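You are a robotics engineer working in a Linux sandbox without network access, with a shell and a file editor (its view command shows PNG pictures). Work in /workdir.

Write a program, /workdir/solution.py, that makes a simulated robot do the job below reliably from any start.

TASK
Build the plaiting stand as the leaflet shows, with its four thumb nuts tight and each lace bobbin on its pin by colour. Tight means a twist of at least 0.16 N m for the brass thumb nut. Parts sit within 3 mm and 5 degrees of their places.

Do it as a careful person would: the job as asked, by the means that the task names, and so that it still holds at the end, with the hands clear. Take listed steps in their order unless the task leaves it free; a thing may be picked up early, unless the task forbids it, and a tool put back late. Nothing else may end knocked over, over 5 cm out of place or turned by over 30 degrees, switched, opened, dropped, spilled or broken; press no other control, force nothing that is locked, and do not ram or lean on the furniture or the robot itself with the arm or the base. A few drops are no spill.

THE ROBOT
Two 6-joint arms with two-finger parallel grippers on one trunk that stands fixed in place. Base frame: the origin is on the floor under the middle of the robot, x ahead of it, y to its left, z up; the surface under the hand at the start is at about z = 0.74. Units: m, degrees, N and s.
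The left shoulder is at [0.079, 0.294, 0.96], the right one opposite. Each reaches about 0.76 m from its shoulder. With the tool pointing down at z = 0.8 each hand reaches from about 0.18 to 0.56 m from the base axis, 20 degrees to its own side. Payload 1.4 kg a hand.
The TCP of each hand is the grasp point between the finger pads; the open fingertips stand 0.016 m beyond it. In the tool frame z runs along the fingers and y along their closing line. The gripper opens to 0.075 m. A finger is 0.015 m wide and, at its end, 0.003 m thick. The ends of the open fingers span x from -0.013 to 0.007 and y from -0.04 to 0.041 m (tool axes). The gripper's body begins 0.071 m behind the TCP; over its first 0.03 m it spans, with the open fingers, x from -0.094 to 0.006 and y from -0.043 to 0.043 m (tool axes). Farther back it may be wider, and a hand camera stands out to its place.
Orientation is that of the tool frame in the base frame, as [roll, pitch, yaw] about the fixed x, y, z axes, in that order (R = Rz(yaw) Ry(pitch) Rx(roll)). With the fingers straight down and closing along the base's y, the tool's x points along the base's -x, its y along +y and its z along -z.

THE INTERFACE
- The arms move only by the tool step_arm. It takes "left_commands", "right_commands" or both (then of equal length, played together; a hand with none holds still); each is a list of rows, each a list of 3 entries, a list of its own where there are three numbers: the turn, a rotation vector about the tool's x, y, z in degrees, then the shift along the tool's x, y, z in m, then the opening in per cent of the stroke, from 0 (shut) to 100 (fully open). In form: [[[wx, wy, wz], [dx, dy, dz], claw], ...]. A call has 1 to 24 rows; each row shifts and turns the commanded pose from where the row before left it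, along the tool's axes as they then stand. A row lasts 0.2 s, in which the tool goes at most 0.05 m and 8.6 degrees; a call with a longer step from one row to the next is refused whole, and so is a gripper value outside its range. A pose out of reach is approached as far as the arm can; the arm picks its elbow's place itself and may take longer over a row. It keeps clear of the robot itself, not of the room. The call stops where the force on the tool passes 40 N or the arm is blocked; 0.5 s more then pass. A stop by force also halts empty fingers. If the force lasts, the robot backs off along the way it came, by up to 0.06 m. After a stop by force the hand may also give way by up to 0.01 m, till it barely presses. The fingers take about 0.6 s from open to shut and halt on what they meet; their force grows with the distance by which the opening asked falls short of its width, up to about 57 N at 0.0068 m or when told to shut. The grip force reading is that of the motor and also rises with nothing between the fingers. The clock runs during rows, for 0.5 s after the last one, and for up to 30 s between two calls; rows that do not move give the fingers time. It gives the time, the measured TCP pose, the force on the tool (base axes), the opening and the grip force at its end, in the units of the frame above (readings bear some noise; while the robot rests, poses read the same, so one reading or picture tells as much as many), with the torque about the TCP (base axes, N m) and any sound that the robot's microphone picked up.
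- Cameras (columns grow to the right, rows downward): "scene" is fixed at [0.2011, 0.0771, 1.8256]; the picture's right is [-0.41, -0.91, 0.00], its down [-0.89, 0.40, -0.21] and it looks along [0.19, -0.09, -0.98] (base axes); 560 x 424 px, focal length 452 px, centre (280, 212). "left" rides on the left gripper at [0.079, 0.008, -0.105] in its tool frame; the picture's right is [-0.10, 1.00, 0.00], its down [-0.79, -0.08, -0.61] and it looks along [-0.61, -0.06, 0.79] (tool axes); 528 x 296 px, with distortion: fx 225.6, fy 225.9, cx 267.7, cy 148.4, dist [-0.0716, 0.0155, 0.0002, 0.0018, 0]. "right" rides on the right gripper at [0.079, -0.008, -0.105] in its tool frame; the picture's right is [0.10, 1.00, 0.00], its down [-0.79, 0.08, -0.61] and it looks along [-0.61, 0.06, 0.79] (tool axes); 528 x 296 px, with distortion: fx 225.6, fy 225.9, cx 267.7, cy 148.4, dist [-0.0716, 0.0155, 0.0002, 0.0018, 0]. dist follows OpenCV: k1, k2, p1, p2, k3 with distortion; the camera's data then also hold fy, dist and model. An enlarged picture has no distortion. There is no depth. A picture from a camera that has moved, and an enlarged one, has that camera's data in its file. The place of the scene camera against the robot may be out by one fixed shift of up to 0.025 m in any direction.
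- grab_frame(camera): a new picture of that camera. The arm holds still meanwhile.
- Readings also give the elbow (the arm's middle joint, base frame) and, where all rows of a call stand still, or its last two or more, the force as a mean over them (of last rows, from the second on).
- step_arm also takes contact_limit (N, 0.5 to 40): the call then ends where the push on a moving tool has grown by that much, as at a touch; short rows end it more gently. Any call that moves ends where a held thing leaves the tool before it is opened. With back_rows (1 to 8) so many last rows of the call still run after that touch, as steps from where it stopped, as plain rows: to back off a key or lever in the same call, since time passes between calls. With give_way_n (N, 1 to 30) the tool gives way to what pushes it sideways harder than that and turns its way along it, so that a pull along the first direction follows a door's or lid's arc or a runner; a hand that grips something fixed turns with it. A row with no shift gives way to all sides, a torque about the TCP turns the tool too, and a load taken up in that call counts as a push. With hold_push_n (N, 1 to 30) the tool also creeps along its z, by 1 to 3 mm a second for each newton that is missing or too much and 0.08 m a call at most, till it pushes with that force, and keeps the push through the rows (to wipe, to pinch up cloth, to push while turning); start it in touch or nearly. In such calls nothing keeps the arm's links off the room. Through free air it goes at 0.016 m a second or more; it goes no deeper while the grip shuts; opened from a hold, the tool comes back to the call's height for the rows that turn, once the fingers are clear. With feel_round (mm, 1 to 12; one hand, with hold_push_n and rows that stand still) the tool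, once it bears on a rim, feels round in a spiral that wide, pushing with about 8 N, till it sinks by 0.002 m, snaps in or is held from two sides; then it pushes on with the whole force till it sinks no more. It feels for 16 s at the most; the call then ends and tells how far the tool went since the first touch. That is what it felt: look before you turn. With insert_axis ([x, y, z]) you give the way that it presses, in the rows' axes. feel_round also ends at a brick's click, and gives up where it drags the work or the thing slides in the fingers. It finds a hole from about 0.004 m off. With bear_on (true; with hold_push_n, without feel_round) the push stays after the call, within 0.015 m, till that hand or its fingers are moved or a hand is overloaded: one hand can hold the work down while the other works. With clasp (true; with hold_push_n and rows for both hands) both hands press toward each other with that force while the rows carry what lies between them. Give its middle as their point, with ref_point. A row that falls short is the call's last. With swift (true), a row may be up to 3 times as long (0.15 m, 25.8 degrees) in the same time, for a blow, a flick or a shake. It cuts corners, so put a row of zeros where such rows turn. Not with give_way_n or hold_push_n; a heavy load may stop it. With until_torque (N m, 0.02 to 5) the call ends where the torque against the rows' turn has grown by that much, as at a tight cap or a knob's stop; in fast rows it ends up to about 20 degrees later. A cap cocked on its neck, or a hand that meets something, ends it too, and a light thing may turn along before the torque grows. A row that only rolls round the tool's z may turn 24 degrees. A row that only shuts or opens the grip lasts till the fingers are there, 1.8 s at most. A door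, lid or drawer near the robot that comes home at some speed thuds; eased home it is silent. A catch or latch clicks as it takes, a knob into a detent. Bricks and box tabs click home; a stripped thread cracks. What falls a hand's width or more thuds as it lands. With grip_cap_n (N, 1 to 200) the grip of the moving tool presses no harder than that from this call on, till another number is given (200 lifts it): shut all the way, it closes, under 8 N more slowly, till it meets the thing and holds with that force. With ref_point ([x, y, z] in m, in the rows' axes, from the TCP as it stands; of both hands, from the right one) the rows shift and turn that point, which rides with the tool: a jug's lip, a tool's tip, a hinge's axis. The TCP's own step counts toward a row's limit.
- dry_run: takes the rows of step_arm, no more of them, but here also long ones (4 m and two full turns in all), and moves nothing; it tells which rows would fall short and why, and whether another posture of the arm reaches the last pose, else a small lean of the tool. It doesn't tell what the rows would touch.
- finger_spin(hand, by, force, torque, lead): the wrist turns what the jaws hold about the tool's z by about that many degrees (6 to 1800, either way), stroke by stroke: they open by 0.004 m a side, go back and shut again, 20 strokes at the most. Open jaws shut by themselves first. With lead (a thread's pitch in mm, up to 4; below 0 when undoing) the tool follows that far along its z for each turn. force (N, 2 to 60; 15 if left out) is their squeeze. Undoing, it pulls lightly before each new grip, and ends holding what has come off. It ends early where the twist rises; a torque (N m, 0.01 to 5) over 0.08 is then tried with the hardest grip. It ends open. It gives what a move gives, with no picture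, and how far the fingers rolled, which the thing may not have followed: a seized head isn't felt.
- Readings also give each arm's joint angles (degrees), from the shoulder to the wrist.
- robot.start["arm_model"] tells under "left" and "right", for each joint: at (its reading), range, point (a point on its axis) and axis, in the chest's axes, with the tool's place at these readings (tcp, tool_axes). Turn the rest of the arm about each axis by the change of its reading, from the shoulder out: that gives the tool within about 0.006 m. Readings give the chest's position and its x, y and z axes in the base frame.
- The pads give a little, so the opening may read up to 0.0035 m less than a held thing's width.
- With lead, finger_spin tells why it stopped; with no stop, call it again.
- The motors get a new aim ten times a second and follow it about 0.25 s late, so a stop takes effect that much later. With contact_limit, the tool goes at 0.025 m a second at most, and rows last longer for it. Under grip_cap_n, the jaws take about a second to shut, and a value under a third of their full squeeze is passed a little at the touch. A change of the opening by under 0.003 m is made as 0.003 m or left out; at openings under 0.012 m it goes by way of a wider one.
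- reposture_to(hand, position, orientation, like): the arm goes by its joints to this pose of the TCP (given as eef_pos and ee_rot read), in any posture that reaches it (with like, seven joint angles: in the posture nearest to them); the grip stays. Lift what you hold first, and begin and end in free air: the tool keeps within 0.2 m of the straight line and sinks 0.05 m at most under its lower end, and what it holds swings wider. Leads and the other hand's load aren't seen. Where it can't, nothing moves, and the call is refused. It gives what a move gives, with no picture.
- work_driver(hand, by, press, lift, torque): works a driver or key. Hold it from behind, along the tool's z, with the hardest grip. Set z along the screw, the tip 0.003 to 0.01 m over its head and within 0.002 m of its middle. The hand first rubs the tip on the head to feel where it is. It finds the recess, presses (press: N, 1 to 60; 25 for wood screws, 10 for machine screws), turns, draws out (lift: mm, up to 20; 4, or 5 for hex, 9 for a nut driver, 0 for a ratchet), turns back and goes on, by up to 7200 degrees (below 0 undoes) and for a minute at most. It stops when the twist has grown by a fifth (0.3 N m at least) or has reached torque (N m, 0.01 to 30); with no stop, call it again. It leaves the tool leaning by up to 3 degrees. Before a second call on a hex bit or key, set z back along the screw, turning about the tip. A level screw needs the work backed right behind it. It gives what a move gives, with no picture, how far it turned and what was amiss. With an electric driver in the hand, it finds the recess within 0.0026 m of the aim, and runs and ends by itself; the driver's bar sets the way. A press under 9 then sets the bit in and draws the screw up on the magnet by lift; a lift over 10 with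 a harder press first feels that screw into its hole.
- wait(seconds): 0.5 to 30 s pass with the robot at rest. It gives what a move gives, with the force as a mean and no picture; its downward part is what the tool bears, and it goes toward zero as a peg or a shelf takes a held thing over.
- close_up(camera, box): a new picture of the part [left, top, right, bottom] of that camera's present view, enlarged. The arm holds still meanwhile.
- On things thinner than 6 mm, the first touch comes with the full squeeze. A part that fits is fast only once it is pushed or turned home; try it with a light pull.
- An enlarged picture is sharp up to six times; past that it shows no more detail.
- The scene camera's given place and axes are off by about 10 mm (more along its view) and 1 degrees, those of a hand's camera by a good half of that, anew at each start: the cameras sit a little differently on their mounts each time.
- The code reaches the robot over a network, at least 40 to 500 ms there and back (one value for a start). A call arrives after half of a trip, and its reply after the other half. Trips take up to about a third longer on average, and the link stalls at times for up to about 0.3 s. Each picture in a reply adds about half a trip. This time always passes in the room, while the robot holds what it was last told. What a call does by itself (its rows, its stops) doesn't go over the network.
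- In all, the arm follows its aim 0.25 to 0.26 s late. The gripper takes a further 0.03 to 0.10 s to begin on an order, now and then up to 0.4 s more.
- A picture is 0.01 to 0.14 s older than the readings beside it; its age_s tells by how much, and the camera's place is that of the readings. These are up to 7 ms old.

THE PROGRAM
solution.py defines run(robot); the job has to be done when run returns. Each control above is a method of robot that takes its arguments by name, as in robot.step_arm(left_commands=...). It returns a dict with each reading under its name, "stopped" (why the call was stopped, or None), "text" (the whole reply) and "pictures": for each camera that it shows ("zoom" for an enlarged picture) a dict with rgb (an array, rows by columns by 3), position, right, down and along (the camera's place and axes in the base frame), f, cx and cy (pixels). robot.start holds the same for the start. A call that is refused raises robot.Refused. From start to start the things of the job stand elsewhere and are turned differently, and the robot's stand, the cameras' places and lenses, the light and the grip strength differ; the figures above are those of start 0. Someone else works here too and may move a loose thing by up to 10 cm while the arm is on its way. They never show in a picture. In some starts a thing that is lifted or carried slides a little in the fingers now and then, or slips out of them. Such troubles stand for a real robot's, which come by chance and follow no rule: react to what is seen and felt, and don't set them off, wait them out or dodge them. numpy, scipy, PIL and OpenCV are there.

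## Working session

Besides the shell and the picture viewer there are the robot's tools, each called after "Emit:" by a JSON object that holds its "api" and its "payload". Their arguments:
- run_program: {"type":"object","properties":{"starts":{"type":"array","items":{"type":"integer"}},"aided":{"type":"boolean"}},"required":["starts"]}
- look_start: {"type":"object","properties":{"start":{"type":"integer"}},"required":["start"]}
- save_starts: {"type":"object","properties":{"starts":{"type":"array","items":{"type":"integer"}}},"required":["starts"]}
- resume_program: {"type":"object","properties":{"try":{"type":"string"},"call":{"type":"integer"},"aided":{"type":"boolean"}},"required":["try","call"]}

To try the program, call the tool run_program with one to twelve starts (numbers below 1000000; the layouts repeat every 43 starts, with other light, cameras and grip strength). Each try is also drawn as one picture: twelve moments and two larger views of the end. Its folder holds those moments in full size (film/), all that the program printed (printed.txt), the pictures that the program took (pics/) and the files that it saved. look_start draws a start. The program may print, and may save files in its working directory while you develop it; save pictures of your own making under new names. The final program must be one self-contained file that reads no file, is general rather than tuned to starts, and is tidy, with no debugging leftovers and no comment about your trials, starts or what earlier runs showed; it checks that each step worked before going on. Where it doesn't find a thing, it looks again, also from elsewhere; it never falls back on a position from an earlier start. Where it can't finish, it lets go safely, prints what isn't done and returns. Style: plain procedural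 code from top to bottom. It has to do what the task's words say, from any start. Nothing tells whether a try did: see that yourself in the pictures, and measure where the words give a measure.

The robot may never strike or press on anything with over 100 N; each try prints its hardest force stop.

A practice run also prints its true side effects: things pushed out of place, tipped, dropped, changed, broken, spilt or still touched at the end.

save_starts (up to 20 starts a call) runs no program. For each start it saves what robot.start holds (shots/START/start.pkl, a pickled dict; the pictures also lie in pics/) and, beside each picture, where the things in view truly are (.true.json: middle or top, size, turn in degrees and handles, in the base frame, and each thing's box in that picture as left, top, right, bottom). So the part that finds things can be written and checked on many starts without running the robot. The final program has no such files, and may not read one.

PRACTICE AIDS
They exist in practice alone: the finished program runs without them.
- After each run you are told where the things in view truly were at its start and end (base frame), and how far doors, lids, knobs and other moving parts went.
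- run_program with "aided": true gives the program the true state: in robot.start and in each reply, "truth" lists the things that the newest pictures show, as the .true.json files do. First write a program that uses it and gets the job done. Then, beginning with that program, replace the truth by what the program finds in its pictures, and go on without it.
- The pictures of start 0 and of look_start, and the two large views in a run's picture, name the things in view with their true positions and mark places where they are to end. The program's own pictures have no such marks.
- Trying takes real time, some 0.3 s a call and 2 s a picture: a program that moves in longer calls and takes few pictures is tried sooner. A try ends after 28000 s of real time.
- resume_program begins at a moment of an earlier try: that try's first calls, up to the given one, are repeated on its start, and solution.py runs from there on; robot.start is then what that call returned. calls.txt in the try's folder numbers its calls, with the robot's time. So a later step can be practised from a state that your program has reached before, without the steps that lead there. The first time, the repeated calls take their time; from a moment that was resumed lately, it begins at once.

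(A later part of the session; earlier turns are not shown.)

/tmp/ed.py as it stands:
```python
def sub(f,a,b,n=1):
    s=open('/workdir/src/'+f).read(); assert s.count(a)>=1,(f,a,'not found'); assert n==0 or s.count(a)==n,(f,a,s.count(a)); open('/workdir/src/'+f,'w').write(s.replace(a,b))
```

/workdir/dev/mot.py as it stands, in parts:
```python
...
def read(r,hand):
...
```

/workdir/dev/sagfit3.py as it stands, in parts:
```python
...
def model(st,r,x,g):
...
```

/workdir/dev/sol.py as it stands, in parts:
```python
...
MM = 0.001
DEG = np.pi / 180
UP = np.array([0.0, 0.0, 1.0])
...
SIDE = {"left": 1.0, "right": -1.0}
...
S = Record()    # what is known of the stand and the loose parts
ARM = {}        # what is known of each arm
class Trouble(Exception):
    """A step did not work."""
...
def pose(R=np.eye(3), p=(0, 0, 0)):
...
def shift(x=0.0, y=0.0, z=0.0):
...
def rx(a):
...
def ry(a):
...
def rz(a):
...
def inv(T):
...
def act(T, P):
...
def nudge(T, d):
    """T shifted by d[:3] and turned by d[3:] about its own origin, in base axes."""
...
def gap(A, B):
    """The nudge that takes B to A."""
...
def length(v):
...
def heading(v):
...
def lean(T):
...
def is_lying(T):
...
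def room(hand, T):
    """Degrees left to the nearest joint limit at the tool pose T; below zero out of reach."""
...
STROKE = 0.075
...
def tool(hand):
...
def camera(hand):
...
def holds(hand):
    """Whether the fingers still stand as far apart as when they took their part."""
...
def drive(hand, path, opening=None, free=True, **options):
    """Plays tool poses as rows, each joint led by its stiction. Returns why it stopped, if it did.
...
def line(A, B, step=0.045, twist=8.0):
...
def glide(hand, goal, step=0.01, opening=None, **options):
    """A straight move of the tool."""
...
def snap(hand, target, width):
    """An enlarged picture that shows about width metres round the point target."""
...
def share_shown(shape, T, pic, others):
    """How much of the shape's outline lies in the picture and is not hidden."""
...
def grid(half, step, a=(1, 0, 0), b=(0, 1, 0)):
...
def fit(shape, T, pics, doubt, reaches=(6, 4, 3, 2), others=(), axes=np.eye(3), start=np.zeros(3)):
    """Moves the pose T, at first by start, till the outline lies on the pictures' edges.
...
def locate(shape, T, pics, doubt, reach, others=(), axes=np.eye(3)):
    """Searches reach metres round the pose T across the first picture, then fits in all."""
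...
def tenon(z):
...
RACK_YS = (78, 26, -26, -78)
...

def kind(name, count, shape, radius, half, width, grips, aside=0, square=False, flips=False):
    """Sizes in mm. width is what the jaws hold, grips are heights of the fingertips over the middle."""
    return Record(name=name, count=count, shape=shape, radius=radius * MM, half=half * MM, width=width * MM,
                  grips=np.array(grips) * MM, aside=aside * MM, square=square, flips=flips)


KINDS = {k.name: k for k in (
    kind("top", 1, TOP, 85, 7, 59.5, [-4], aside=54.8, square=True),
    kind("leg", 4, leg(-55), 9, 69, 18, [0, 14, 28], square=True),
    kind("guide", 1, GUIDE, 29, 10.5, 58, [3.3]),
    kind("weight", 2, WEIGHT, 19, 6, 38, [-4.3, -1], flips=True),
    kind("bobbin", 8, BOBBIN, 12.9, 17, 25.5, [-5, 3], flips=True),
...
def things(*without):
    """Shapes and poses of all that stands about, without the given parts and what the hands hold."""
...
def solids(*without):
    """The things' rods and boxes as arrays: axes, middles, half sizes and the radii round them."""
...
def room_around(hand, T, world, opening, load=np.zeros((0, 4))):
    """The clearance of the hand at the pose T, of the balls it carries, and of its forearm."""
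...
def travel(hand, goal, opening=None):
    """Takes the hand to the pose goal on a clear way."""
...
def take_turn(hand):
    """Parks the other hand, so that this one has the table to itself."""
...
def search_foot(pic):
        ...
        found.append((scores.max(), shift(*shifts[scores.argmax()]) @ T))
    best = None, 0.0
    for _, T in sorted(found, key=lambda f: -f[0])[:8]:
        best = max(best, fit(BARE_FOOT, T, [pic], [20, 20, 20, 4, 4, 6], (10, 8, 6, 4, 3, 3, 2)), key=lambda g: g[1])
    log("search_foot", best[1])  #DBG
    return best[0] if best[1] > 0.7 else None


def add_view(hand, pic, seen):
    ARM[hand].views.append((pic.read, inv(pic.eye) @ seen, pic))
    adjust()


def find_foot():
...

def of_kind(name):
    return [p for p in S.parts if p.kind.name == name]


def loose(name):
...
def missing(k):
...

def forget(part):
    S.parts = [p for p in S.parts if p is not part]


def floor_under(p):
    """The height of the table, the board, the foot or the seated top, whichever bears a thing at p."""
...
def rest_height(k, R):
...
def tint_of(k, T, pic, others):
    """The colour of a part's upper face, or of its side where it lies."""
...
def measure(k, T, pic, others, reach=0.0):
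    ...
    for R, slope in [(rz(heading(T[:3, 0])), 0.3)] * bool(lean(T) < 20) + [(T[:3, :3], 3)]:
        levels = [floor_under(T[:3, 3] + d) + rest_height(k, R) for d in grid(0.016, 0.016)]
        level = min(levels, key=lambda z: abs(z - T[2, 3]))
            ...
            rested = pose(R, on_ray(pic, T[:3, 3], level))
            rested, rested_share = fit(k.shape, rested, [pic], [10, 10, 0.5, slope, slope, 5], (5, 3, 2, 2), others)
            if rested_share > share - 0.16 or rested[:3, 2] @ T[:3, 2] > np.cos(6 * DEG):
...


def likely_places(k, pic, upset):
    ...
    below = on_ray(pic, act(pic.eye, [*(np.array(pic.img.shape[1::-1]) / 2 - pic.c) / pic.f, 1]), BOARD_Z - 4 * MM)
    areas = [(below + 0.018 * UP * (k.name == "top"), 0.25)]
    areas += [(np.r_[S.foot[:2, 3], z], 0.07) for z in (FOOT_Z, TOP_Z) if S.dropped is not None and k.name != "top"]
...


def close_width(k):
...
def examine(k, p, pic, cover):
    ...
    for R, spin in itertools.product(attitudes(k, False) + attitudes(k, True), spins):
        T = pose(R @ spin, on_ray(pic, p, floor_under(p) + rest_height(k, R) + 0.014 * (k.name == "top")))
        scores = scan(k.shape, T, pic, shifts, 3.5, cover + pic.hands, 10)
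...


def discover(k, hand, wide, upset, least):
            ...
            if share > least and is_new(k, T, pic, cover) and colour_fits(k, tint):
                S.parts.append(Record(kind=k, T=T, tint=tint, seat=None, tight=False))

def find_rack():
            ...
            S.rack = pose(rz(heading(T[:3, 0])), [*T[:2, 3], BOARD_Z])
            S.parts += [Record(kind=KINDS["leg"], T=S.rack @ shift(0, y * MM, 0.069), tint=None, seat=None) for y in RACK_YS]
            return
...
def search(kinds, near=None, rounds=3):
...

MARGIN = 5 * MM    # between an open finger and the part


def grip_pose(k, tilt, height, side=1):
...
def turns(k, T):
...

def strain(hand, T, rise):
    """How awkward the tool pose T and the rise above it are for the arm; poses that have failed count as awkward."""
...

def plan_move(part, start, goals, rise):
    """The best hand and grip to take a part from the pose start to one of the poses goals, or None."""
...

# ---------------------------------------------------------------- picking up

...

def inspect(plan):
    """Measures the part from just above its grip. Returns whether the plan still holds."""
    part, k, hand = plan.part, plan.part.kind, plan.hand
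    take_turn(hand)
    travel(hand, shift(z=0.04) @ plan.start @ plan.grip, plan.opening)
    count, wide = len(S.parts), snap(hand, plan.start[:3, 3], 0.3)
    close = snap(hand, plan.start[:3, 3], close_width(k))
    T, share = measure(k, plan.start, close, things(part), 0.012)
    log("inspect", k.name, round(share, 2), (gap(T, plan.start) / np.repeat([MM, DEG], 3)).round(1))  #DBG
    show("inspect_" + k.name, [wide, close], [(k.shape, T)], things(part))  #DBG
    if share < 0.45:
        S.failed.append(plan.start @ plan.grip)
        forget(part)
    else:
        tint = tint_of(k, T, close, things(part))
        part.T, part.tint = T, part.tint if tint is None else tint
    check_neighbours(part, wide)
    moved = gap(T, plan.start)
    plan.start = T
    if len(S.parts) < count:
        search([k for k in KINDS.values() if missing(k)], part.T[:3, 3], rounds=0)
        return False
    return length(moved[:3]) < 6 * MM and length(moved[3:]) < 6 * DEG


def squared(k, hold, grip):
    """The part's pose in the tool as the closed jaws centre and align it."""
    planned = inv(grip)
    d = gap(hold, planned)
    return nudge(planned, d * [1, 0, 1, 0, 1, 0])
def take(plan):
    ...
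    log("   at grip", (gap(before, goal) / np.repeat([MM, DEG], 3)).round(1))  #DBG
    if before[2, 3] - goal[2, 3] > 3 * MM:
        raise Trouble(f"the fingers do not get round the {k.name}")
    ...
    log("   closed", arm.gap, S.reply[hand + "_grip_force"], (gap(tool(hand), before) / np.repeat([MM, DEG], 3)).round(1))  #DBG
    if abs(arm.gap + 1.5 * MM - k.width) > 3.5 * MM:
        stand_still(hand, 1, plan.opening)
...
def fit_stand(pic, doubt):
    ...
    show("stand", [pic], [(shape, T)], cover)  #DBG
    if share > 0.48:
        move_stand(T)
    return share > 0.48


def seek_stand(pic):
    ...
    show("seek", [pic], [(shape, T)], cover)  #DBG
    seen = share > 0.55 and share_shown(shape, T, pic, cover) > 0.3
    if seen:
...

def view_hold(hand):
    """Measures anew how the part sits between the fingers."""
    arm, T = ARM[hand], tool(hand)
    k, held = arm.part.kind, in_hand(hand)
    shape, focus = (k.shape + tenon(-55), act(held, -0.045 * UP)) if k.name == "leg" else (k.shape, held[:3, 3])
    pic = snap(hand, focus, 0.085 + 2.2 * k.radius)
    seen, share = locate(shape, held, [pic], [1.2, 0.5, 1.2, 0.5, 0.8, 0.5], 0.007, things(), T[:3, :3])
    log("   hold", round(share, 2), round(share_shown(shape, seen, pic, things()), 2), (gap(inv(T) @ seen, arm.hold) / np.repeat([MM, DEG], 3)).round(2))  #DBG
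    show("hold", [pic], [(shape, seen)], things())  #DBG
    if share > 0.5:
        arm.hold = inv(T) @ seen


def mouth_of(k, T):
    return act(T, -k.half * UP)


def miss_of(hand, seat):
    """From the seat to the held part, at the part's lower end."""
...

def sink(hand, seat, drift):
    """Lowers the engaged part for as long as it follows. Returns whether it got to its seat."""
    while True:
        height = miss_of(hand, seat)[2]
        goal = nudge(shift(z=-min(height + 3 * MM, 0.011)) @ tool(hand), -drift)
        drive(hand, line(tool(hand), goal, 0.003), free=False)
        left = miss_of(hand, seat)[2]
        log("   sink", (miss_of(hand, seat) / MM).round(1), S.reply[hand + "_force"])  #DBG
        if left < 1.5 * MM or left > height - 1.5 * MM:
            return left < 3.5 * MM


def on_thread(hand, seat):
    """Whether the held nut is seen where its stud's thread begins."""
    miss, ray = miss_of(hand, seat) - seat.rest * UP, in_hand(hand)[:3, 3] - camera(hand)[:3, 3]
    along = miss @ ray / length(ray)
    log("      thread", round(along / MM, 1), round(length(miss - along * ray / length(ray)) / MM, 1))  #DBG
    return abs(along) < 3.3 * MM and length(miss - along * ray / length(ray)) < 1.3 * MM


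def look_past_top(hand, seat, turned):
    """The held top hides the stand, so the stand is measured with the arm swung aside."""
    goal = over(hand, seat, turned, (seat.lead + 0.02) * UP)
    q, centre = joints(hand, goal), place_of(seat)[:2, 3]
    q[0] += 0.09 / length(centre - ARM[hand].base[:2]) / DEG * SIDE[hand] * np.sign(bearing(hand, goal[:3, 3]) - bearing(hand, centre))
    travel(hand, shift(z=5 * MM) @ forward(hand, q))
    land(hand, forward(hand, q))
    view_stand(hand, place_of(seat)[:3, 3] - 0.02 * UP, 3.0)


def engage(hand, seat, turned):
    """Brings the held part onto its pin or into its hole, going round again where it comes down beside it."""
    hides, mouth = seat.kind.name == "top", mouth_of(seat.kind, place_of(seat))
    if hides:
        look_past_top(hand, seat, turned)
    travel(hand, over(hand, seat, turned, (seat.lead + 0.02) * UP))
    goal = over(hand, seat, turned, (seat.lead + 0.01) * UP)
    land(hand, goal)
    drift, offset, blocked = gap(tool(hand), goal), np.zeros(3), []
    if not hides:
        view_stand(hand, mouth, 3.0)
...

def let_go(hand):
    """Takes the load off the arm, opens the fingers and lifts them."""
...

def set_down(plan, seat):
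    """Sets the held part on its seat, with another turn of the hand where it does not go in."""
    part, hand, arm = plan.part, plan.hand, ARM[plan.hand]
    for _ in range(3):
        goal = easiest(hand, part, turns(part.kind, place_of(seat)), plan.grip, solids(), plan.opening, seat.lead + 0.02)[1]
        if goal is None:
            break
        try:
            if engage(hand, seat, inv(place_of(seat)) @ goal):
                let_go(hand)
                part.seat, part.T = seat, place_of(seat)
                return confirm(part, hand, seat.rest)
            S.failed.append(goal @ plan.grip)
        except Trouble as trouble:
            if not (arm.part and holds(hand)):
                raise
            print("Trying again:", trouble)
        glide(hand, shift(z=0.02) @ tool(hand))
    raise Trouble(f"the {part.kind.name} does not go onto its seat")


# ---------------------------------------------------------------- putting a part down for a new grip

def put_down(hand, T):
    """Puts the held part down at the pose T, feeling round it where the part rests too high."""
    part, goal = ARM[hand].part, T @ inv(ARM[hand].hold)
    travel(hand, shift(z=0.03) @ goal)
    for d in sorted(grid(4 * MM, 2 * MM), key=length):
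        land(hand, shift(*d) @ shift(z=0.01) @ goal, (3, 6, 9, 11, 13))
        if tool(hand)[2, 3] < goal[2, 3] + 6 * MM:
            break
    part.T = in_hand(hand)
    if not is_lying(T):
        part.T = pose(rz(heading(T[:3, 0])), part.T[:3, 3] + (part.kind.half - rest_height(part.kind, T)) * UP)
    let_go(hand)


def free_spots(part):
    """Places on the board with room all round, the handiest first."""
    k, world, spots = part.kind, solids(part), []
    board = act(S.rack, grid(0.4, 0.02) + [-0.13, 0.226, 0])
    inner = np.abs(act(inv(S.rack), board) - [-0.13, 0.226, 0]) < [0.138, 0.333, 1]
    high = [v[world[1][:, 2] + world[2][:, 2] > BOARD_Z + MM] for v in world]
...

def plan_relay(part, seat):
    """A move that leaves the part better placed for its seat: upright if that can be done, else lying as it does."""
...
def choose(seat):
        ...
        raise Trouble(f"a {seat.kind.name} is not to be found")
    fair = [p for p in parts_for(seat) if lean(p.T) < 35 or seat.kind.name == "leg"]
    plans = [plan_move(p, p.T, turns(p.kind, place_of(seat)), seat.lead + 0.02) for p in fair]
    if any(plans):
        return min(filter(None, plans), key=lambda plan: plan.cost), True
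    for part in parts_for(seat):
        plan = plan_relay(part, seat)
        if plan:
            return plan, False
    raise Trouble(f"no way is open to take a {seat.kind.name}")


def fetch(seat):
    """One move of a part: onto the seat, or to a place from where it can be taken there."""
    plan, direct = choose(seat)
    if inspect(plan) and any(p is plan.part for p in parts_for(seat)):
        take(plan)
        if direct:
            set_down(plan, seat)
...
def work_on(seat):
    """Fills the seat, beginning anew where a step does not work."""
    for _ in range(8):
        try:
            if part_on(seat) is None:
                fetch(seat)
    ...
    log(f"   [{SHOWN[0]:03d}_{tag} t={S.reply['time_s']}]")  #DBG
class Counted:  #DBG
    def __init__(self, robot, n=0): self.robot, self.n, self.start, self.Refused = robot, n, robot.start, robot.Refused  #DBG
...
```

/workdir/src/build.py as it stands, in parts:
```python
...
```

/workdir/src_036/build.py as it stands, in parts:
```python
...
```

```bash
cd /workdir/src; cp -r /workdir/src /workdir/src_037pre; cat > /tmp/e1.py <<'E'
import sys; sys.path.insert(0,'/tmp')
from ed import sub
# 1. the top's rest
sub('c_shapes.py','''def kind(name, count, shape, radius, half, width, grips, aside=0, square=False, flips=False):
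    """Sizes in mm. width is what the jaws hold, grips are heights of the fingertips over the middle."""
    return Record(name=name, count=count, shape=shape, radius=radius * MM, half=half * MM, width=width * MM,
                  grips=np.array(grips) * MM, aside=aside * MM, square=square, flips=flips)
''','''def kind(name, count, shape, radius, half, width, grips, aside=0, raised=0, square=False, flips=False):
    """Sizes in mm. width is what the jaws hold, grips are heights of the fingertips over the middle,
    and raised is how high over the board the part is laid out."""
    return Record(name=name, count=count, shape=shape, radius=radius * MM, half=half * MM, width=width * MM,
                  grips=np.array(grips) * MM, aside=aside * MM, raised=raised * MM, square=square, flips=flips)
''')
sub('c_shapes.py','aside=54.8, square=True','aside=54.8, raised=14, square=True')
sub('f_find.py','''levels = [floor_under(T[:3, 3] + d) + rest_height(k, R) for d in grid(0.016, 0.016)]''',
 '''levels = [floor_under(T[:3, 3] + d) + rest_height(k, R) + z for d in grid(0.016, 0.016) for z in (0, k.raised)]''')
sub('f_find.py','[10, 10, 0.5, slope, slope, 5]','[10, 10, 0.8, slope, slope, 5]')
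sub('f_find.py','below + 0.018 * UP * (k.name == "top")','below + 1.3 * k.raised * UP')
sub('f_find.py','rest_height(k, R) + 0.014 * (k.name == "top")','rest_height(k, R) + k.raised')
sub('f_find.py','S.parts.append(Record(kind=k, T=T, tint=tint, seat=None, tight=False))','S.parts.append(new_part(k, T, tint))')
sub('f_find.py','[Record(kind=KINDS["leg"], T=S.rack @ shift(0, y * MM, 0.069), tint=None, seat=None) for y in RACK_YS]','[new_part(KINDS["leg"], S.rack @ shift(0, y * MM, 0.069)) for y in RACK_YS]')
sub('f_find.py','''def of_kind(name):''','''def new_part(k, T, tint=None):
    """face is the direction of the side that has to come up, where the sides look alike and one has proved wrong."""
    return Record(kind=k, T=T, tint=tint, seat=None, tight=False, face=None)


def of_kind(name):''')
# 2. planning
sub('g_grip.py','''def strain(hand, T, rise):''','''def like(k, T, model):
    """Of the poses in which a part looks the same as at T, the one nearest to model."""
    if k.flips and T[:3, 2] @ model[:3, 2] < 0:
        T = T @ pose(ry(180))
    spin = heading(model[:3, 0] @ T[:3, :3])
    return T @ pose(rz(90 * round(spin / 90) if k.square else spin))


def grips_for(k, start):
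    """The cost, width and tool pose of each grip on a part; one that lies may also be held by its ends."""
    slope = 5 * round(lean(start) / 5)
    tilts = range(30, 136, 5) if is_lying(start) else range(-50 - slope, 81 + slope, 5)
    grips = [(abs(tilt - 10) / 3 + 4 * i, k.width, grip_pose(k, tilt, height, side))
             for tilt in tilts for i, height in enumerate(k.grips) for side in ((1, -1) if k.aside else (1,))]
    if is_lying(start) and k.flips:
        grips += [(40 + abs(tilt - 10) / 3 + 4 * i, 2 * k.half, pose(rx(90) @ ry(-90)) @ grip_pose(k, tilt, height))
                  for tilt in range(-20, 41, 10) for i, height in enumerate((-4 * MM, 4.5 * MM))]
    return sorted(grips, key=lambda g: g[0])


def strain(hand, T, rise):''')
a=open('g_grip.py').read()
i=a.index('def plan_move'); j=a.index('# ---------------------------------------------------------------- picking up')
a=a[:i]+'''def plan_move(part, start, goal_sets, rise, limit=np.inf):
    """The best hand and grip to take a part from the pose start to one of the poses of the first set that allows it."""
    k, world, takes = part.kind, solids(part), {}
    starts = turns(k, start)
    if k.flips and is_lying(start):
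        starts = [P for P in starts + turns(k, start @ pose(ry(180))) if part.face is None or P[:3, 2] @ part.face > 0]
    for goals in goal_sets:
        best = None
        for n, ((cost, width, grip), hand) in enumerate(itertools.product(grips_for(k, start), SIDE)):
            bound, opening = best.cost if best else limit, min(width + 2 * MARGIN, STROKE)
            if cost >= bound:
                break
            if n not in takes:
                takes[n] = easiest(hand, part, starts, grip, world, opening, 0.045)
            here, P = takes[n]
            if cost + here < bound:
                there, Q = easiest(hand, part, goals, grip, world, opening, rise)
                if cost + here + there < bound:
                    best = Record(cost=cost + here + there, part=part, hand=hand, grip=grip, start=P, goal=Q,
                                  width=width, opening=opening)
        if best:
            log("plan", k.name, best.hand, "tilt", round(np.arctan2(best.grip[0, 2], -best.grip[2, 2]) / DEG), "cost", round(best.cost, 1), "yaws", round(heading(best.start[:3, 0])), round(heading(best.goal[:3, 0])), "lean", round(lean(best.start)), round(lean(best.goal)), "width", best.width)  #DBG
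            return best
    return None


'''+a[j:]
i=a.index('def inspect'); j=a.index('def squared')
a=a[:i]+'''def inspect(plan):
    """Measures the part from just above its grip. Returns whether the plan still holds."""
    part, k, hand = plan.part, plan.part.kind, plan.hand
    take_turn(hand)
    S.failed.append(plan.start @ plan.grip)
    travel(hand, shift(z=0.04) @ plan.start @ plan.grip, plan.opening)
    count, wide = len(S.parts), snap(hand, plan.start[:3, 3], 0.3)
    close = snap(hand, plan.start[:3, 3], close_width(k))
    T, share = measure(k, plan.start, close, things(part), 0.012)
    T = like(k, T, plan.start)
    log("inspect", k.name, round(share, 2), (gap(T, plan.start) / np.repeat([MM, DEG], 3)).round(1))  #DBG
    show("inspect_" + k.name, [wide, close], [(k.shape, T)], things(part))  #DBG
    if share < (0.62 if k.name == "top" else 0.45):
        forget(part)
    else:
        S.failed.pop()
        tint = tint_of(k, T, close, things(part))
        part.T, part.tint = T, part.tint if tint is None else tint
    check_neighbours(part, wide)
    moved = gap(T, plan.start)
    plan.start = T
    if len(S.parts) < count:
        search([k for k in KINDS.values() if missing(k)], part.T[:3, 3], rounds=0)
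        return False
    roomy = room(hand, T @ plan.grip) > 2 and room_around(hand, T @ plan.grip, solids(part), plan.opening) > 0
    return length(moved[:3]) < (0.015 if roomy else 4 * MM) and length(moved[3:]) < (10 if roomy else 4) * DEG


'''+a[j:]
open('g_grip.py','w').write(a)
sub('g_grip.py','goal[2, 3] > 3 * MM:','goal[2, 3] > 5 * MM:')
sub('g_grip.py','arm.gap + 1.5 * MM - k.width','arm.gap + 1.5 * MM - plan.width')
# 4-6 placing
sub('h_place.py','''    if share > 0.48:
        move_stand(T)
    return share > 0.48
''','''    seen = share > 0.48 and share_shown(shape, T, pic, cover) > 0.15
    if seen:
        move_stand(T)
    return seen
''')
sub('h_place.py','share > 0.55 and share_shown(shape, T, pic, cover) > 0.3','share > 0.62 and share_shown(shape, T, pic, cover) > 0.35')
a=open('h_place.py').read()
i=a.index('def view_hold'); j=a.index('def mouth_of')
a=a[:i]+'''def view_hold(hand):
    """Measures anew how the part sits between the fingers, in which it may have slid."""
    arm, T, cover = ARM[hand], tool(hand), things()
    k, held = arm.part.kind, in_hand(hand)
    shape, focus = (k.shape + tenon(-55), act(held, -0.045 * UP)) if k.name == "leg" else (k.shape, held[:3, 3])
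    pic = snap(hand, focus, 0.085 + 2.2 * k.radius)
    seen, share = locate(shape, held, [pic], [1.2, 0.5, 1.2, 0.5, 0.8, 0.5], 0.007, cover, T[:3, :3])
    if share < 0.5 and k.name != "leg":
        slid = [nudge(held, np.array([0, 0, -z * MM, 0, 0, a * DEG])) for z in (2, 5, 8, 11) for a in (-4, 0, 4)[not k.square:2 + k.square]]
        fits = [fit(shape, X, [pic], [2, 0.7, 2, 1.5, 3, 3], (10, 7, 5, 4, 3, 2, 2), cover, T[:3, :3]) for X in slid]
        seen, share = max([(seen, share)] + [f for f in fits if f[1] > 0.58], key=lambda f: f[1])
    log("   hold", round(share, 2), round(share_shown(shape, seen, pic, things()), 2), (gap(inv(T) @ seen, arm.hold) / np.repeat([MM, DEG], 3)).round(2))  #DBG
    show("hold", [pic], [(shape, seen)], things())  #DBG
    if share > 0.5 or length(gap(seen, held)[:3]) < 1.5 * MM:
        arm.hold = inv(T) @ seen


'''+a[j:]
i=a.index('def sink'); j=a.index('def let_go')
a=a[:i]+'''def sink(hand, seat, drift):
    """Lowers the engaged part for as long as it follows. Returns how high over its seat it stays."""
    while True:
        height = miss_of(hand, seat)[2]
        goal = nudge(shift(z=-min(height + 3 * MM, 0.011)) @ tool(hand), -drift)
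        drive(hand, line(tool(hand), goal, 0.003), free=False)
        left = miss_of(hand, seat)[2]
        log("   sink", (miss_of(hand, seat) / MM).round(1), S.reply[hand + "_force"])  #DBG
        if left < 1.5 * MM or left > height - 1.5 * MM:
            return left


def on_thread(hand, seat):
    """Whether the held nut is seen where its stud's thread begins."""
    miss, ray = miss_of(hand, seat) - seat.rest * UP, in_hand(hand)[:3, 3] - camera(hand)[:3, 3]
    along = miss @ ray / length(ray)
    log("      thread", round(along / MM, 1), round(length(miss - along * ray / length(ray)) / MM, 1))  #DBG
    return abs(along) < 3.3 * MM and length(miss - along * ray / length(ray)) < 1.3 * MM


def view_before_top(plan, seat):
    """The held top hides the stand, so the stand is measured beforehand, from where the hand is going to be."""
    goal = shift(z=seat.lead + 0.01) @ plan.goal @ plan.grip
    take_turn(plan.hand)
    travel(plan.hand, shift(z=0.01) @ goal, plan.opening)
    land(plan.hand, goal)
    view_stand(plan.hand, place_of(seat)[:3, 3] - 0.02 * UP, 3.0)


def engage(hand, seat, turned):
    """Brings the held part onto its pin or into its hole, going round again where it comes down beside it."""
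    arm, hides, mouth = ARM[hand], seat.kind.name == "top", mouth_of(seat.kind, place_of(seat))
    travel(hand, over(hand, seat, turned, (seat.lead + 0.02) * UP))
    goal = over(hand, seat, turned, (seat.lead + 0.01) * UP)
    land(hand, goal)
    drift, offset, blocked = gap(tool(hand), goal), np.zeros(3), []
    if not hides:
        view_stand(hand, mouth, 3.0)
    view_hold(hand)
    checkpoint("hover_" + seat.kind.name)  #DBG
    for attempt in range(10):
        goal = over(hand, seat, turned, seat.lead * UP + offset)
        land(hand, nudge(goal, -drift), (2, 4.5, 7, 9))
        log("   attempt", attempt, (miss_of(hand, seat) / MM - seat.lead / MM * UP).round(1), "offset", (offset / MM).round(1), "drift", (drift / np.repeat([MM, DEG], 3)).round(1), S.reply[hand + "_force"], S.reply["time_s"])  #DBG
        rim = max((miss[2] for miss in blocked), default=seat.lead)
        if not seat.rest and miss_of(hand, seat)[2] < rim - 0.8 * MM and sink(hand, seat, drift) < rim - 6 * MM:
            return True
        drift[:2] += 0.4 * gap(tool(hand), goal)[:2]
        if not hides:
            view_stand(hand, mouth, 1.0)
        slid = miss_of(hand, seat)[2] - seat.lead
        if slid > 3 * MM:
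            arm.hold = inv(tool(hand)) @ shift(z=-slid) @ in_hand(hand)
        view_hold(hand)
        miss = miss_of(hand, seat)
        log("      seen", (miss / MM - seat.lead / MM * UP).round(1))  #DBG
        if seat.rest and on_thread(hand, seat):
            return True
        blocked = [b for b in blocked if abs(b[2] - miss[2]) < 3 * MM] + [miss]
        if seat.rest and len(blocked) > 1 and miss[2] < 0.4 * seat.rest:
            arm.part.face = -UP
            return False
        offset = likely_offset(hand, seat, blocked)
    return False


'''+a[j:]
i=a.index('def set_down'); j=a.index('# ---------------------------------------------------------------- putting a part down')
a=a[:i]+'''def set_down(plan, seat):
    """Sets the held part on its seat, with another turn of the hand where it does not go in."""
    part, hand, arm = plan.part, plan.hand, ARM[plan.hand]
    for _ in range(2):
        goal = easiest(hand, part, turns(part.kind, place_of(seat)), plan.grip, solids(), plan.opening, seat.lead + 0.02)[1]
        if goal is None or is_upside_down(part):
            break
        try:
            if engage(hand, seat, inv(place_of(seat)) @ goal):
                let_go(hand)
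                part.seat, part.T = seat, place_of(seat)
                return confirm(part, hand, seat.rest)
            S.failed.append(goal @ plan.grip)
        except Trouble as trouble:
            if not (arm.part and holds(hand)):
                raise
            print("Trying again:", trouble)
        glide(hand, shift(z=0.02) @ tool(hand))
    raise Trouble(f"the {part.kind.name} does not go onto its seat")


'''+a[j:]
i=a.index('def put_down'); j=a.index('def free_spots')
a=a[:i]+'''def put_down(hand, T):
    """Puts the held part down at the pose T, feeling round it where the part rests too high."""
    arm = ARM[hand]
    part, goal = arm.part, T @ inv(arm.hold)
    travel(hand, shift(z=0.03) @ goal)
    for d in sorted(grid(4 * MM, 2 * MM), key=length):
        land(hand, shift(*d) @ shift(z=0.01) @ goal, (3, 6, 9, 11, 13))
        if tool(hand)[2, 3] < goal[2, 3] + 6 * MM:
            break
    part.T = in_hand(hand)
    if part.face is not None:
        part.face = part.T[:3, 2] * np.sign(part.face @ arm.plan.start[:3, 2])
    if not part.kind.square:
        R = rz(heading(T[:3, 2])) @ ry(90) if is_lying(T) else np.eye(3)
        part.T = pose(R, part.T[:3, 3] + (rest_height(part.kind, R) - rest_height(part.kind, T)) * UP)
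    let_go(hand)


'''+a[j:]
i=a.index('def plan_relay')
a=a[:i]+'''def plan_seating(part, start, seat, limit):
    return plan_move(part, start, [turns(part.kind, place_of(seat))], seat.lead + 0.02, limit)


def plan_relay(part, seat):
    """A move that leaves the part better placed for its seat: upright if that can be done, else lying."""
    k, spots = part.kind, free_spots(part)
    tips = heading([k.half, k.radius])    # the slope from which the part no longer falls back upright
    poses = lambda places, slope, yaws: [pose(R, p + rest_height(k, R) * UP) for p in places for R in (rz(a) @ ry(slope) for a in yaws)]
    if is_upside_down(part):
        return plan_move(part, part.T, [poses(spots[:4], slope, range(150, 211, 15)) for slope in (90, 80, 0.35 * 90 + 0.65 * tips)], 0.04)
    goal_sets = []
    if k.radius > k.half / 2:
        handy = (p for p in spots[:12] if plan_seating(part, shift(*p + k.half * UP), seat, HANDY - 5))
        handy = list(itertools.islice(handy, 4))
        goal_sets = [poses(handy, 0.325 * n * tips, range(0, 360, 15)) for n in (0, 1, -1, 2, -2)]
    if is_lying(part.T):
        goal_sets += [poses(spots[:4], 90, range(-45, 46, 15)), poses(spots[:4], 90, range(0, 360, 15))]
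    return plan_move(part, part.T, goal_sets, 0.04)
'''
open('h_place.py','w').write(a)
sub('g_grip.py','''MARGIN = 5 * MM    # between an open finger and the part
''','''MARGIN = 5 * MM    # between an open finger and the part
HANDY = 45         # the cost of a move beyond which the part is better put down on the way
''')
sub('f_find.py','''def forget(part):''','''def is_upside_down(part):
    return part.face is not None and part.face[2] < -0.7


def forget(part):''')
sub('j_job.py','''    fair = [p for p in parts_for(seat) if lean(p.T) < 35 or seat.kind.name == "leg"]
    plans = [plan_move(p, p.T, turns(p.kind, place_of(seat)), seat.lead + 0.02) for p in fair]
    if any(plans):
        return min(filter(None, plans), key=lambda plan: plan.cost), True
    for part in parts_for(seat):
        plan = plan_relay(part, seat)
        if plan:
            return plan, False
    raise Trouble(f"no way is open to take a {seat.kind.name}")
''','''    best = None
    for part in parts_for(seat):
        if (lean(part.T) < 35 or seat.kind.name == "leg") and not is_upside_down(part):
            best = plan_seating(part, part.T, seat, best.cost if best else np.inf) or best
    if best is None or best.cost > HANDY:
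        for plan in filter(None, (plan_relay(part, seat) for part in parts_for(seat))):
            if best is None or plan.cost < best.cost - 10:
                return plan, False
    if best is None:
        raise Trouble(f"no way is open to take a {seat.kind.name}")
    return best, True
''')
sub('j_job.py','''    plan, direct = choose(seat)
''','''    plan, direct = choose(seat)
    if direct and seat.kind.name == "top":
        view_before_top(plan, seat)
''')
sub('j_job.py','''    for _ in range(8):
        try:
            if part_on(seat) is None:''','''    deadline = S.reply["time_s"] + 900
    for _ in range(12):
        if S.reply["time_s"] > deadline:
            break
        if overtime(): break  #DBG
        try:
            if part_on(seat) is None:''')
sub('dbg.py','''class Counted:''','''T_START = time.time(); WALL_CAP = 4800  #DBG
def overtime(): return time.time() - T_START > WALL_CAP  #DBG
class Counted:''')
E
python3 /tmp/e1.py && python3 build.py && python3 -c "
import sys; sys.path.insert(0,'/workdir/dev')
from sol import *
print((rx(90)@ry(-90)).round(2))"
```

```text
1957 lines
[[ 0.  0. -1.]
 [-1.  0. -0.]
 [ 0.  1.  0.]]
```

```bash
cd /workdir/dev; ls ../runs/*/ck/*survey* | tr '\n' ' '; cat > t30.py <<'E'
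from t25 import *
import sys
sol.log=lambda *a: None
sol.search=lambda *a,**k: None
tilt=lambda p: round(np.arctan2(p.grip[0,2],-p.grip[2,2])/DEG)
for f in sys.argv[1:]:
    flip=f.endswith('!'); f=f.rstrip('!')
    load(f); S.failed=[]; n=0; print(f)
    for p in S.parts: p.face=None; p.tight=getattr(p,'tight',False)
    if flip:
        for p in loose('nut'): p.face=-UP
    while open_seats():
        st=open_seats()[0]; t=time.time(); n+=1
        if n>40: break
        try: plan,direct=choose(st)
        except Trouble as e: print('FAIL',e,round(time.time()-t)); p=(parts_for(st) or [new_part(st.kind,np.eye(4))])[0]; S.parts+=[p]*(not any(p is q for q in S.parts)); p.seat=st; p.T=place_of(st); p.tight=True; continue
        print(st.kind.name[:3]+('' if direct else ' RELAY %d->%d w%d'%(lean(plan.start),lean(plan.goal),plan.width/MM)),plan.hand[0]+str(tilt(plan)),'c%.0f'%plan.cost,'%.0fs'%(time.time()-t) if time.time()-t>3 else '',end='| ')
        part=plan.part
        if direct: part.seat=st; part.T=place_of(st); part.tight=True
        else:
            T=plan.goal
            if part.face is not None: part.face=T[:3,2]*np.sign(part.face@plan.start[:3,2])
            R=rz(heading(T[:3,2]))@ry(90) if is_lying(T) else np.eye(3)
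            part.T=T if part.kind.square else pose(R,T[:3,3]+(rest_height(part.kind,R)-rest_height(part.kind,T))*UP)
    print()
E
(python3 t30.py 036_start13/ck/*survey 036_start4/ck/*survey 036_start2/ck/*survey\! 036_start0/ck/*survey > /tmp/o1.txt 2>&1 &); python3 t30.py 036_start6/ck/*survey 036_start7/ck/*survey\! 036_start11/ck/*survey 036_start19/ck/*survey; sleep 5; cat /tmp/o1.txt
```

```text
../runs/010_start11/ck/61_survey.pkl ../runs/010_start19/ck/61_survey.pkl ../runs/010_start3/ck/61_survey.pkl ../runs/010_start4/ck/61_survey.pkl ../runs/010_start7/ck/61_survey.pkl ../runs/011_start17/ck/69_survey.pkl ../runs/011_start7/ck/66_survey.pkl ../runs/018_start17/ck/73_survey.pkl ../runs/018_start7/ck/68_survey.pkl ../runs/020_start17/ck/60_survey.pkl ../runs/035_start11/ck/83_survey.pkl ../runs/035_start19/ck/103_survey.pkl ../runs/035_start2/ck/83_survey.pkl ../runs/035_start6/ck/85_survey.pkl ../runs/036_start0/ck/84_survey.pkl ../runs/036_start11/ck/83_survey.pkl ../runs/036_start13/ck/91_survey.pkl ../runs/036_start19/ck/83_survey.pkl ../runs/036_start2/ck/88_survey.pkl ../runs/036_start4/ck/124_survey.pkl ../runs/036_start6/ck/86_survey.pkl ../runs/036_start7/ck/85_survey.pkl 036_start6/ck/*survey
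wei l10 c2 | wei l10 c1 | leg l35 c22 4s| leg l45 c23 3s| leg r35 c21 | leg l55 c31 | top l10 c4 | nut l15 c2 | nut l10 c1 | nut l10 c1 | nut l10 c1 | gui l10 c12 | bob l20 c13 5s| bob RELAY 85->0 w25 r50 c24 4s| bob l20 c5 | bob l20 c7 | bob l15 c8 6s| bob l30 c10 | bob r55 c18 | bob l20 c5 | bob l20 c6 | 
036_start7/ck/*survey
wei l25 c7 | wei l25 c6 | leg r35 c19 | leg r50 c25 | leg r30 c18 | leg r35 c21 | top l30 c12 | nut RELAY 0->90 w21 r50 c27 4s| nut RELAY 90->19 w21 r75 c27 15s| nut r40 c11 4s| nut RELAY 0->90 w21 l50 c30 | nut RELAY 90->19 w21 r75 c24 17s| nut l35 c10 4s| nut RELAY 0->90 w21 l50 c29 | nut RELAY 90->19 w21 r75 c24 15s| nut r25 c7 | nut RELAY 0->90 w21 r50 c26 3s| nut RELAY 90->19 w21 l75 c25 11s| nut l25 c6 | gui l35 c21 3s| bob r50 c16 5s| bob l45 c15 4s| bob r35 c12 3s| bob l50 c17 4s| bob r25 c10 | bob r25 c7 | bob r40 c15 | bob r30 c11 | 
036_start11/ck/*survey
wei r0 c5 | wei l-20 c18 4s| leg r10 c7 | leg r10 c7 | leg r10 c8 | leg r10 c8 | top l10 c5 | nut r15 c2 | nut r10 c1 | nut l10 c0 | nut l15 c6 | gui RELAY 0->0 w58 r-15 c21 28s| gui r10 c14 5s| bob l25 c8 | bob RELAY 89->0 w25 r55 c29 31s| bob r20 c5 | bob r20 c6 | bob r10 c1 | bob r15 c3 | bob r10 c1 | bob r0 c10 5s| bob r10 c1 | 
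036_start19/ck/*survey
wei l5 c4 | wei l10 c4 | leg r25 c16 4s| leg r40 c24 5s| leg r15 c12 | leg r25 c20 | top l10 c4 | nut l20 c4 3s| nut l15 c5 | nut r20 c4 | nut l10 c3 | gui l15 c18 | bob l30 c9 3s| bob r25 c7 | bob RELAY 88->0 w25 r50 c23 18s| bob l25 c9 | bob r15 c8 | bob l30 c10 | bob r15 c5 | bob l30 c10 | bob r25 c7 | 
```

```bash
sleep 20; cat /tmp/o1.txt
```

```text
036_start13/ck/*survey
wei l10 c3 | wei l-20 c17 4s| leg r10 c7 | leg r20 c14 3s| leg r10 c8 | leg r10 c9 | top l10 c5 | nut l20 c5 4s| nut l10 c3 13s| nut l10 c3 13s| nut l0 c14 11s| gui RELAY 0->0 w58 l-15 c10 27s| gui l10 c21 5s| bob r25 c6 | bob l20 c5 | bob r15 c4 | bob r30 c9 | bob r-25 c30 15s| bob r10 c2 | bob r25 c7 | bob r15 c3 | 
036_start4/ck/*survey
wei l10 c3 | wei l15 c2 | leg r35 c21 5s| leg r50 c30 5s| leg r25 c17 | leg r40 c26 | top l10 c4 | nut l25 c5 5s| nut l20 c5 4s| nut r25 c9 | nut RELAY 90->39 w12 l90 c54 15s| nut l15 c4 | gui l20 c17 3s| bob l35 c14 | bob l30 c10 | bob l45 c15 | bob r25 c7 | bob l25 c7 | bob r25 c7 | bob r45 c15 | bob l25 c13 5s| 
036_start2/ck/*survey
wei l10 c3 | wei RELAY 45->23 w38 r-70 c47 7s| wei l10 c1 | leg l25 c18 4s| leg l35 c21 4s| leg r30 c20 | leg l45 c27 | top l10 c4 | nut RELAY 0->90 w21 r55 c35 4s| nut RELAY 90->39 w12 l90 c53 12s| nut l10 c2 | nut RELAY 0->80 w21 l40 c36 4s| nut RELAY 90->39 w12 l90 c49 16s| nut l10 c1 | nut RELAY 0->90 w21 l55 c38 | nut RELAY 90->39 w12 l90 c49 15s| nut l10 c1 | nut RELAY 0->90 w21 l55 c39 | nut RELAY 90->39 w12 l90 c49 16s| nut l10 c1 | gui l10 c15 3s| bob l20 c5 | bob l40 c15 | bob l30 c11 8s| bob l10 c3 | bob r45 c15 9s| bob l15 c5 | bob l10 c1 | bob l35 c11 | 
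036_start0/ck/*survey
wei l10 c3 | wei l10 c3 | leg l30 c19 3s| leg l35 c23 3s| leg r35 c22 | leg l45 c30 | top l10 c4 | nut l15 c3 | nut l10 c1 | nut l10 c3 | nut l5 c6 | gui l10 c17 4s| bob l20 c5 | bob l35 c11 | bob r40 c14 9s| bob l10 c4 | bob r35 c16 9s| bob l20 c5 | bob l10 c2 | bob l30 c10 | 
```

```bash
cd /workdir/src; cat > /tmp/e2.py <<'E'
import sys; sys.path.insert(0,'/tmp')
from ed import sub
sub('g_grip.py','''            if cost >= bound:
                break
            if n not in takes:''','''            if cost >= bound or width != k.width and not is_lying(goals[0]):
                continue
            if n not in takes:''')
sub('g_grip.py','''    for goals in goal_sets:
''','''    for goals in filter(None, goal_sets):
''')
E
python3 /tmp/e2.py; python3 build.py; cd ../dev; python3 t30.py 036_start4/ck/*survey | cut -c1-400 & python3 t30.py 036_start2/ck/*survey\! | cut -c1-600; wait
```

```text
1957 lines
036_start4/ck/*survey
wei l10 c3 | wei l15 c2 | leg r35 c21 6s| leg r50 c30 6s| leg r25 c17 | leg r40 c26 | top l10 c4 | nut l25 c5 6s| nut l20 c5 5s| nut r25 c9 3s| nut RELAY 90->90 w12 l90 c50 15s| nut RELAY 90->0 w21 l55 c26 14s| nut l10 c1 | gui l20 c17 4s| bob l35 c14 | bob l30 c10 3s| bob l45 c15 | bob r25 c7 | bob l25 c7 | bob r25 c7 | bob r45 c15 | bob l25 c13 5s| 
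036_start2/ck/*survey
wei l10 c3 | wei RELAY 45->23 w38 r-70 c47 7s| wei l10 c1 | leg l25 c18 5s| leg l35 c21 4s| leg r30 c20 3s| leg l45 c27 | top l10 c4 | nut RELAY 0->90 w21 r55 c35 5s| nut RELAY 90->90 w21 l100 c32 10s| nut RELAY 90->39 w21 l85 c26 9s| nut l10 c1 | nut RELAY 0->80 w21 l40 c36 3s| nut RELAY 90->90 w21 r100 c31 11s| nut RELAY 90->39 w21 r80 c24 12s| nut l10 c1 | nut RELAY 0->90 w21 l55 c38 | nut RELAY 90->90 w21 r100 c31 11s| nut RELAY 90->39 w21 r80 c24 11s| nut l10 c1 | nut RELAY 0->90 w21 l55 c39 | nut RELAY 90->90 w21 r100 c31 11s| nut RELAY 90->39 w21 r80 c24 11s| nut l10 c1 | gui l10 c15 4s
```

```bash
cd /workdir/src; cat > /tmp/e2.py <<'E'
import sys; sys.path.insert(0,'/tmp')
from ed import sub
sub('h_place.py','''        return plan_move(part, part.T, [poses(spots[:4], slope, range(150, 211, 15)) for slope in (90, 80, 0.35 * 90 + 0.65 * tips)], 0.04)
''','''        return plan_move(part, part.T, [poses(spots[:4], -slope, range(-45, 46, 15)) for slope in (90, 80, 72)], 0.04)
''')
E
python3 /tmp/e2.py; python3 build.py; cd ../dev; python3 t30.py 036_start0/ck/*survey\! | cut -c100-500 & python3 t30.py 036_start2/ck/*survey\! | cut -c100-500; wait
```

```text
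1957 lines

 c20 | leg l45 c27 | top l10 c4 | nut RELAY 0->90 w21 l-35 c22 4s| nut RELAY 90->19 w21 r75 c36 9s| nut l10 c2 | nut RELAY 0->90 w21 l-35 c19 | nut RELAY 90->19 w21 r75 c36 8s| nut l10 c1 | nut RELAY 0->90 w21 l-35 c24 | nut RELAY 90->19 w21 r75 c36 8s| nut l10 c1 | nut RELAY 0->90 w21 l-35 c24 | nut RELAY 90->19 w21 r75 c36 8s| nut l10 c1 | gui l10 c15 4s| bob l20 c5 | bob l40 c15 | bob l30 c11 10

nut RELAY 0->90 w21 l-35 c28 3s| nut RELAY 90->19 w21 r75 c43 13s| nut l15 c3 | nut RELAY 0->90 w21 l-35 c22 4s| nut RELAY 90->19 w21 r75 c43 12s| nut l10 c1 | nut RELAY 0->90 w21 l-35 c26 | nut RELAY 90->19 w21 r75 c43 12s| nut l10 c1 | nut RELAY 0->90 w21 l-40 c24 | nut RELAY 90->39 w21 l85 c26 9s| nut l10 c1 | gui l10 c17 6s| bob l20 c5 | bob l35 c11 | bob r40 c14 10s| bob l10 c4 | bob r35 c16 1
```

```bash
cd /workdir/runs; for r in 030_start17 032_start17 034_start17 035_start2 036_start6 036_start13; do echo $r; grep "== checkpoint" $r/log.txt | sed -n '1p;$p' | cut -c14-; done; grep "== checkpoint" 036_start2/log.txt | awk 'NR%12==1' | cut -c14-
```

```text
030_start17
 nut_landed: call 283 t=471.1
 nut_landed: call 283 t=471.1
032_start17
 strokes: call 291 t=490.3
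 strokes: call 347 t=670.6
034_start17
 hover_nut: call 278 t=466.9
 set_bobbin: call 774 t=1717.0
035_start2
 survey: call 83 t=115.0
 survey: call 83 t=115.0
036_start6
 survey: call 86 t=117.5 wall=07:27:07 cpu=46
 set_bobbin: call 510 t=819.9 wall=07:50:25 cpu=150
036_start13
 survey: call 91 t=172.9 wall=07:27:15 cpu=47
 trouble: call 627 t=1374.3 wall=08:15:53 cpu=197
 survey: call 88 t=125.8 wall=07:26:34 cpu=45
 set_leg: call 305 t=526.0 wall=07:40:54 cpu=138
 hover_nut: call 444 t=767.8 wall=07:48:43 cpu=161
 hover_nut: call 1033 t=1728.7 wall=08:27:26 cpu=367
```

```bash
cd /workdir/src; sed -i 's/WALL_CAP = 4800/WALL_CAP = 6300/' dbg.py; cat > exp/flip.py <<'E'
_survey = survey
def survey():
    _survey()
    if os.getcwd().split("start")[-1] in ("2", "44", "48") and loose("nut"):
        loose("nut")[0].face = -UP; log("FLIP marked", loose("nut")[0].T[:3, 3])
E
python3 build.py exp/flip.py; python3 -m pyflakes /workdir/solution.py 2>&1 | head
```

```text
1964 lines
python3.13: No module named pyflakes
```

```bash
cd /workdir/dev; cat > lint.py <<'E'
import dis,builtins,sys,types
src=open('/workdir/solution.py').read(); code=compile(src,'s','exec'); g={'__name__':'x'}; exec(code,g); used=set()
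def walk(c):
    for i in dis.get_instructions(c):
        if i.opname in('LOAD_GLOBAL','LOAD_NAME'):
            used.add(i.argval)
            if i.argval not in g and not hasattr(builtins,i.argval): print('undefined',i.argval,'in',c.co_name)
    for k in c.co_consts:
        if isinstance(k,types.CodeType): walk(k)
walk(code); print('unused',[k for k in g if k not in used and not k.startswith('__')])
E
python3 lint.py
```

```text
unused ['LEGS', 'run']
```

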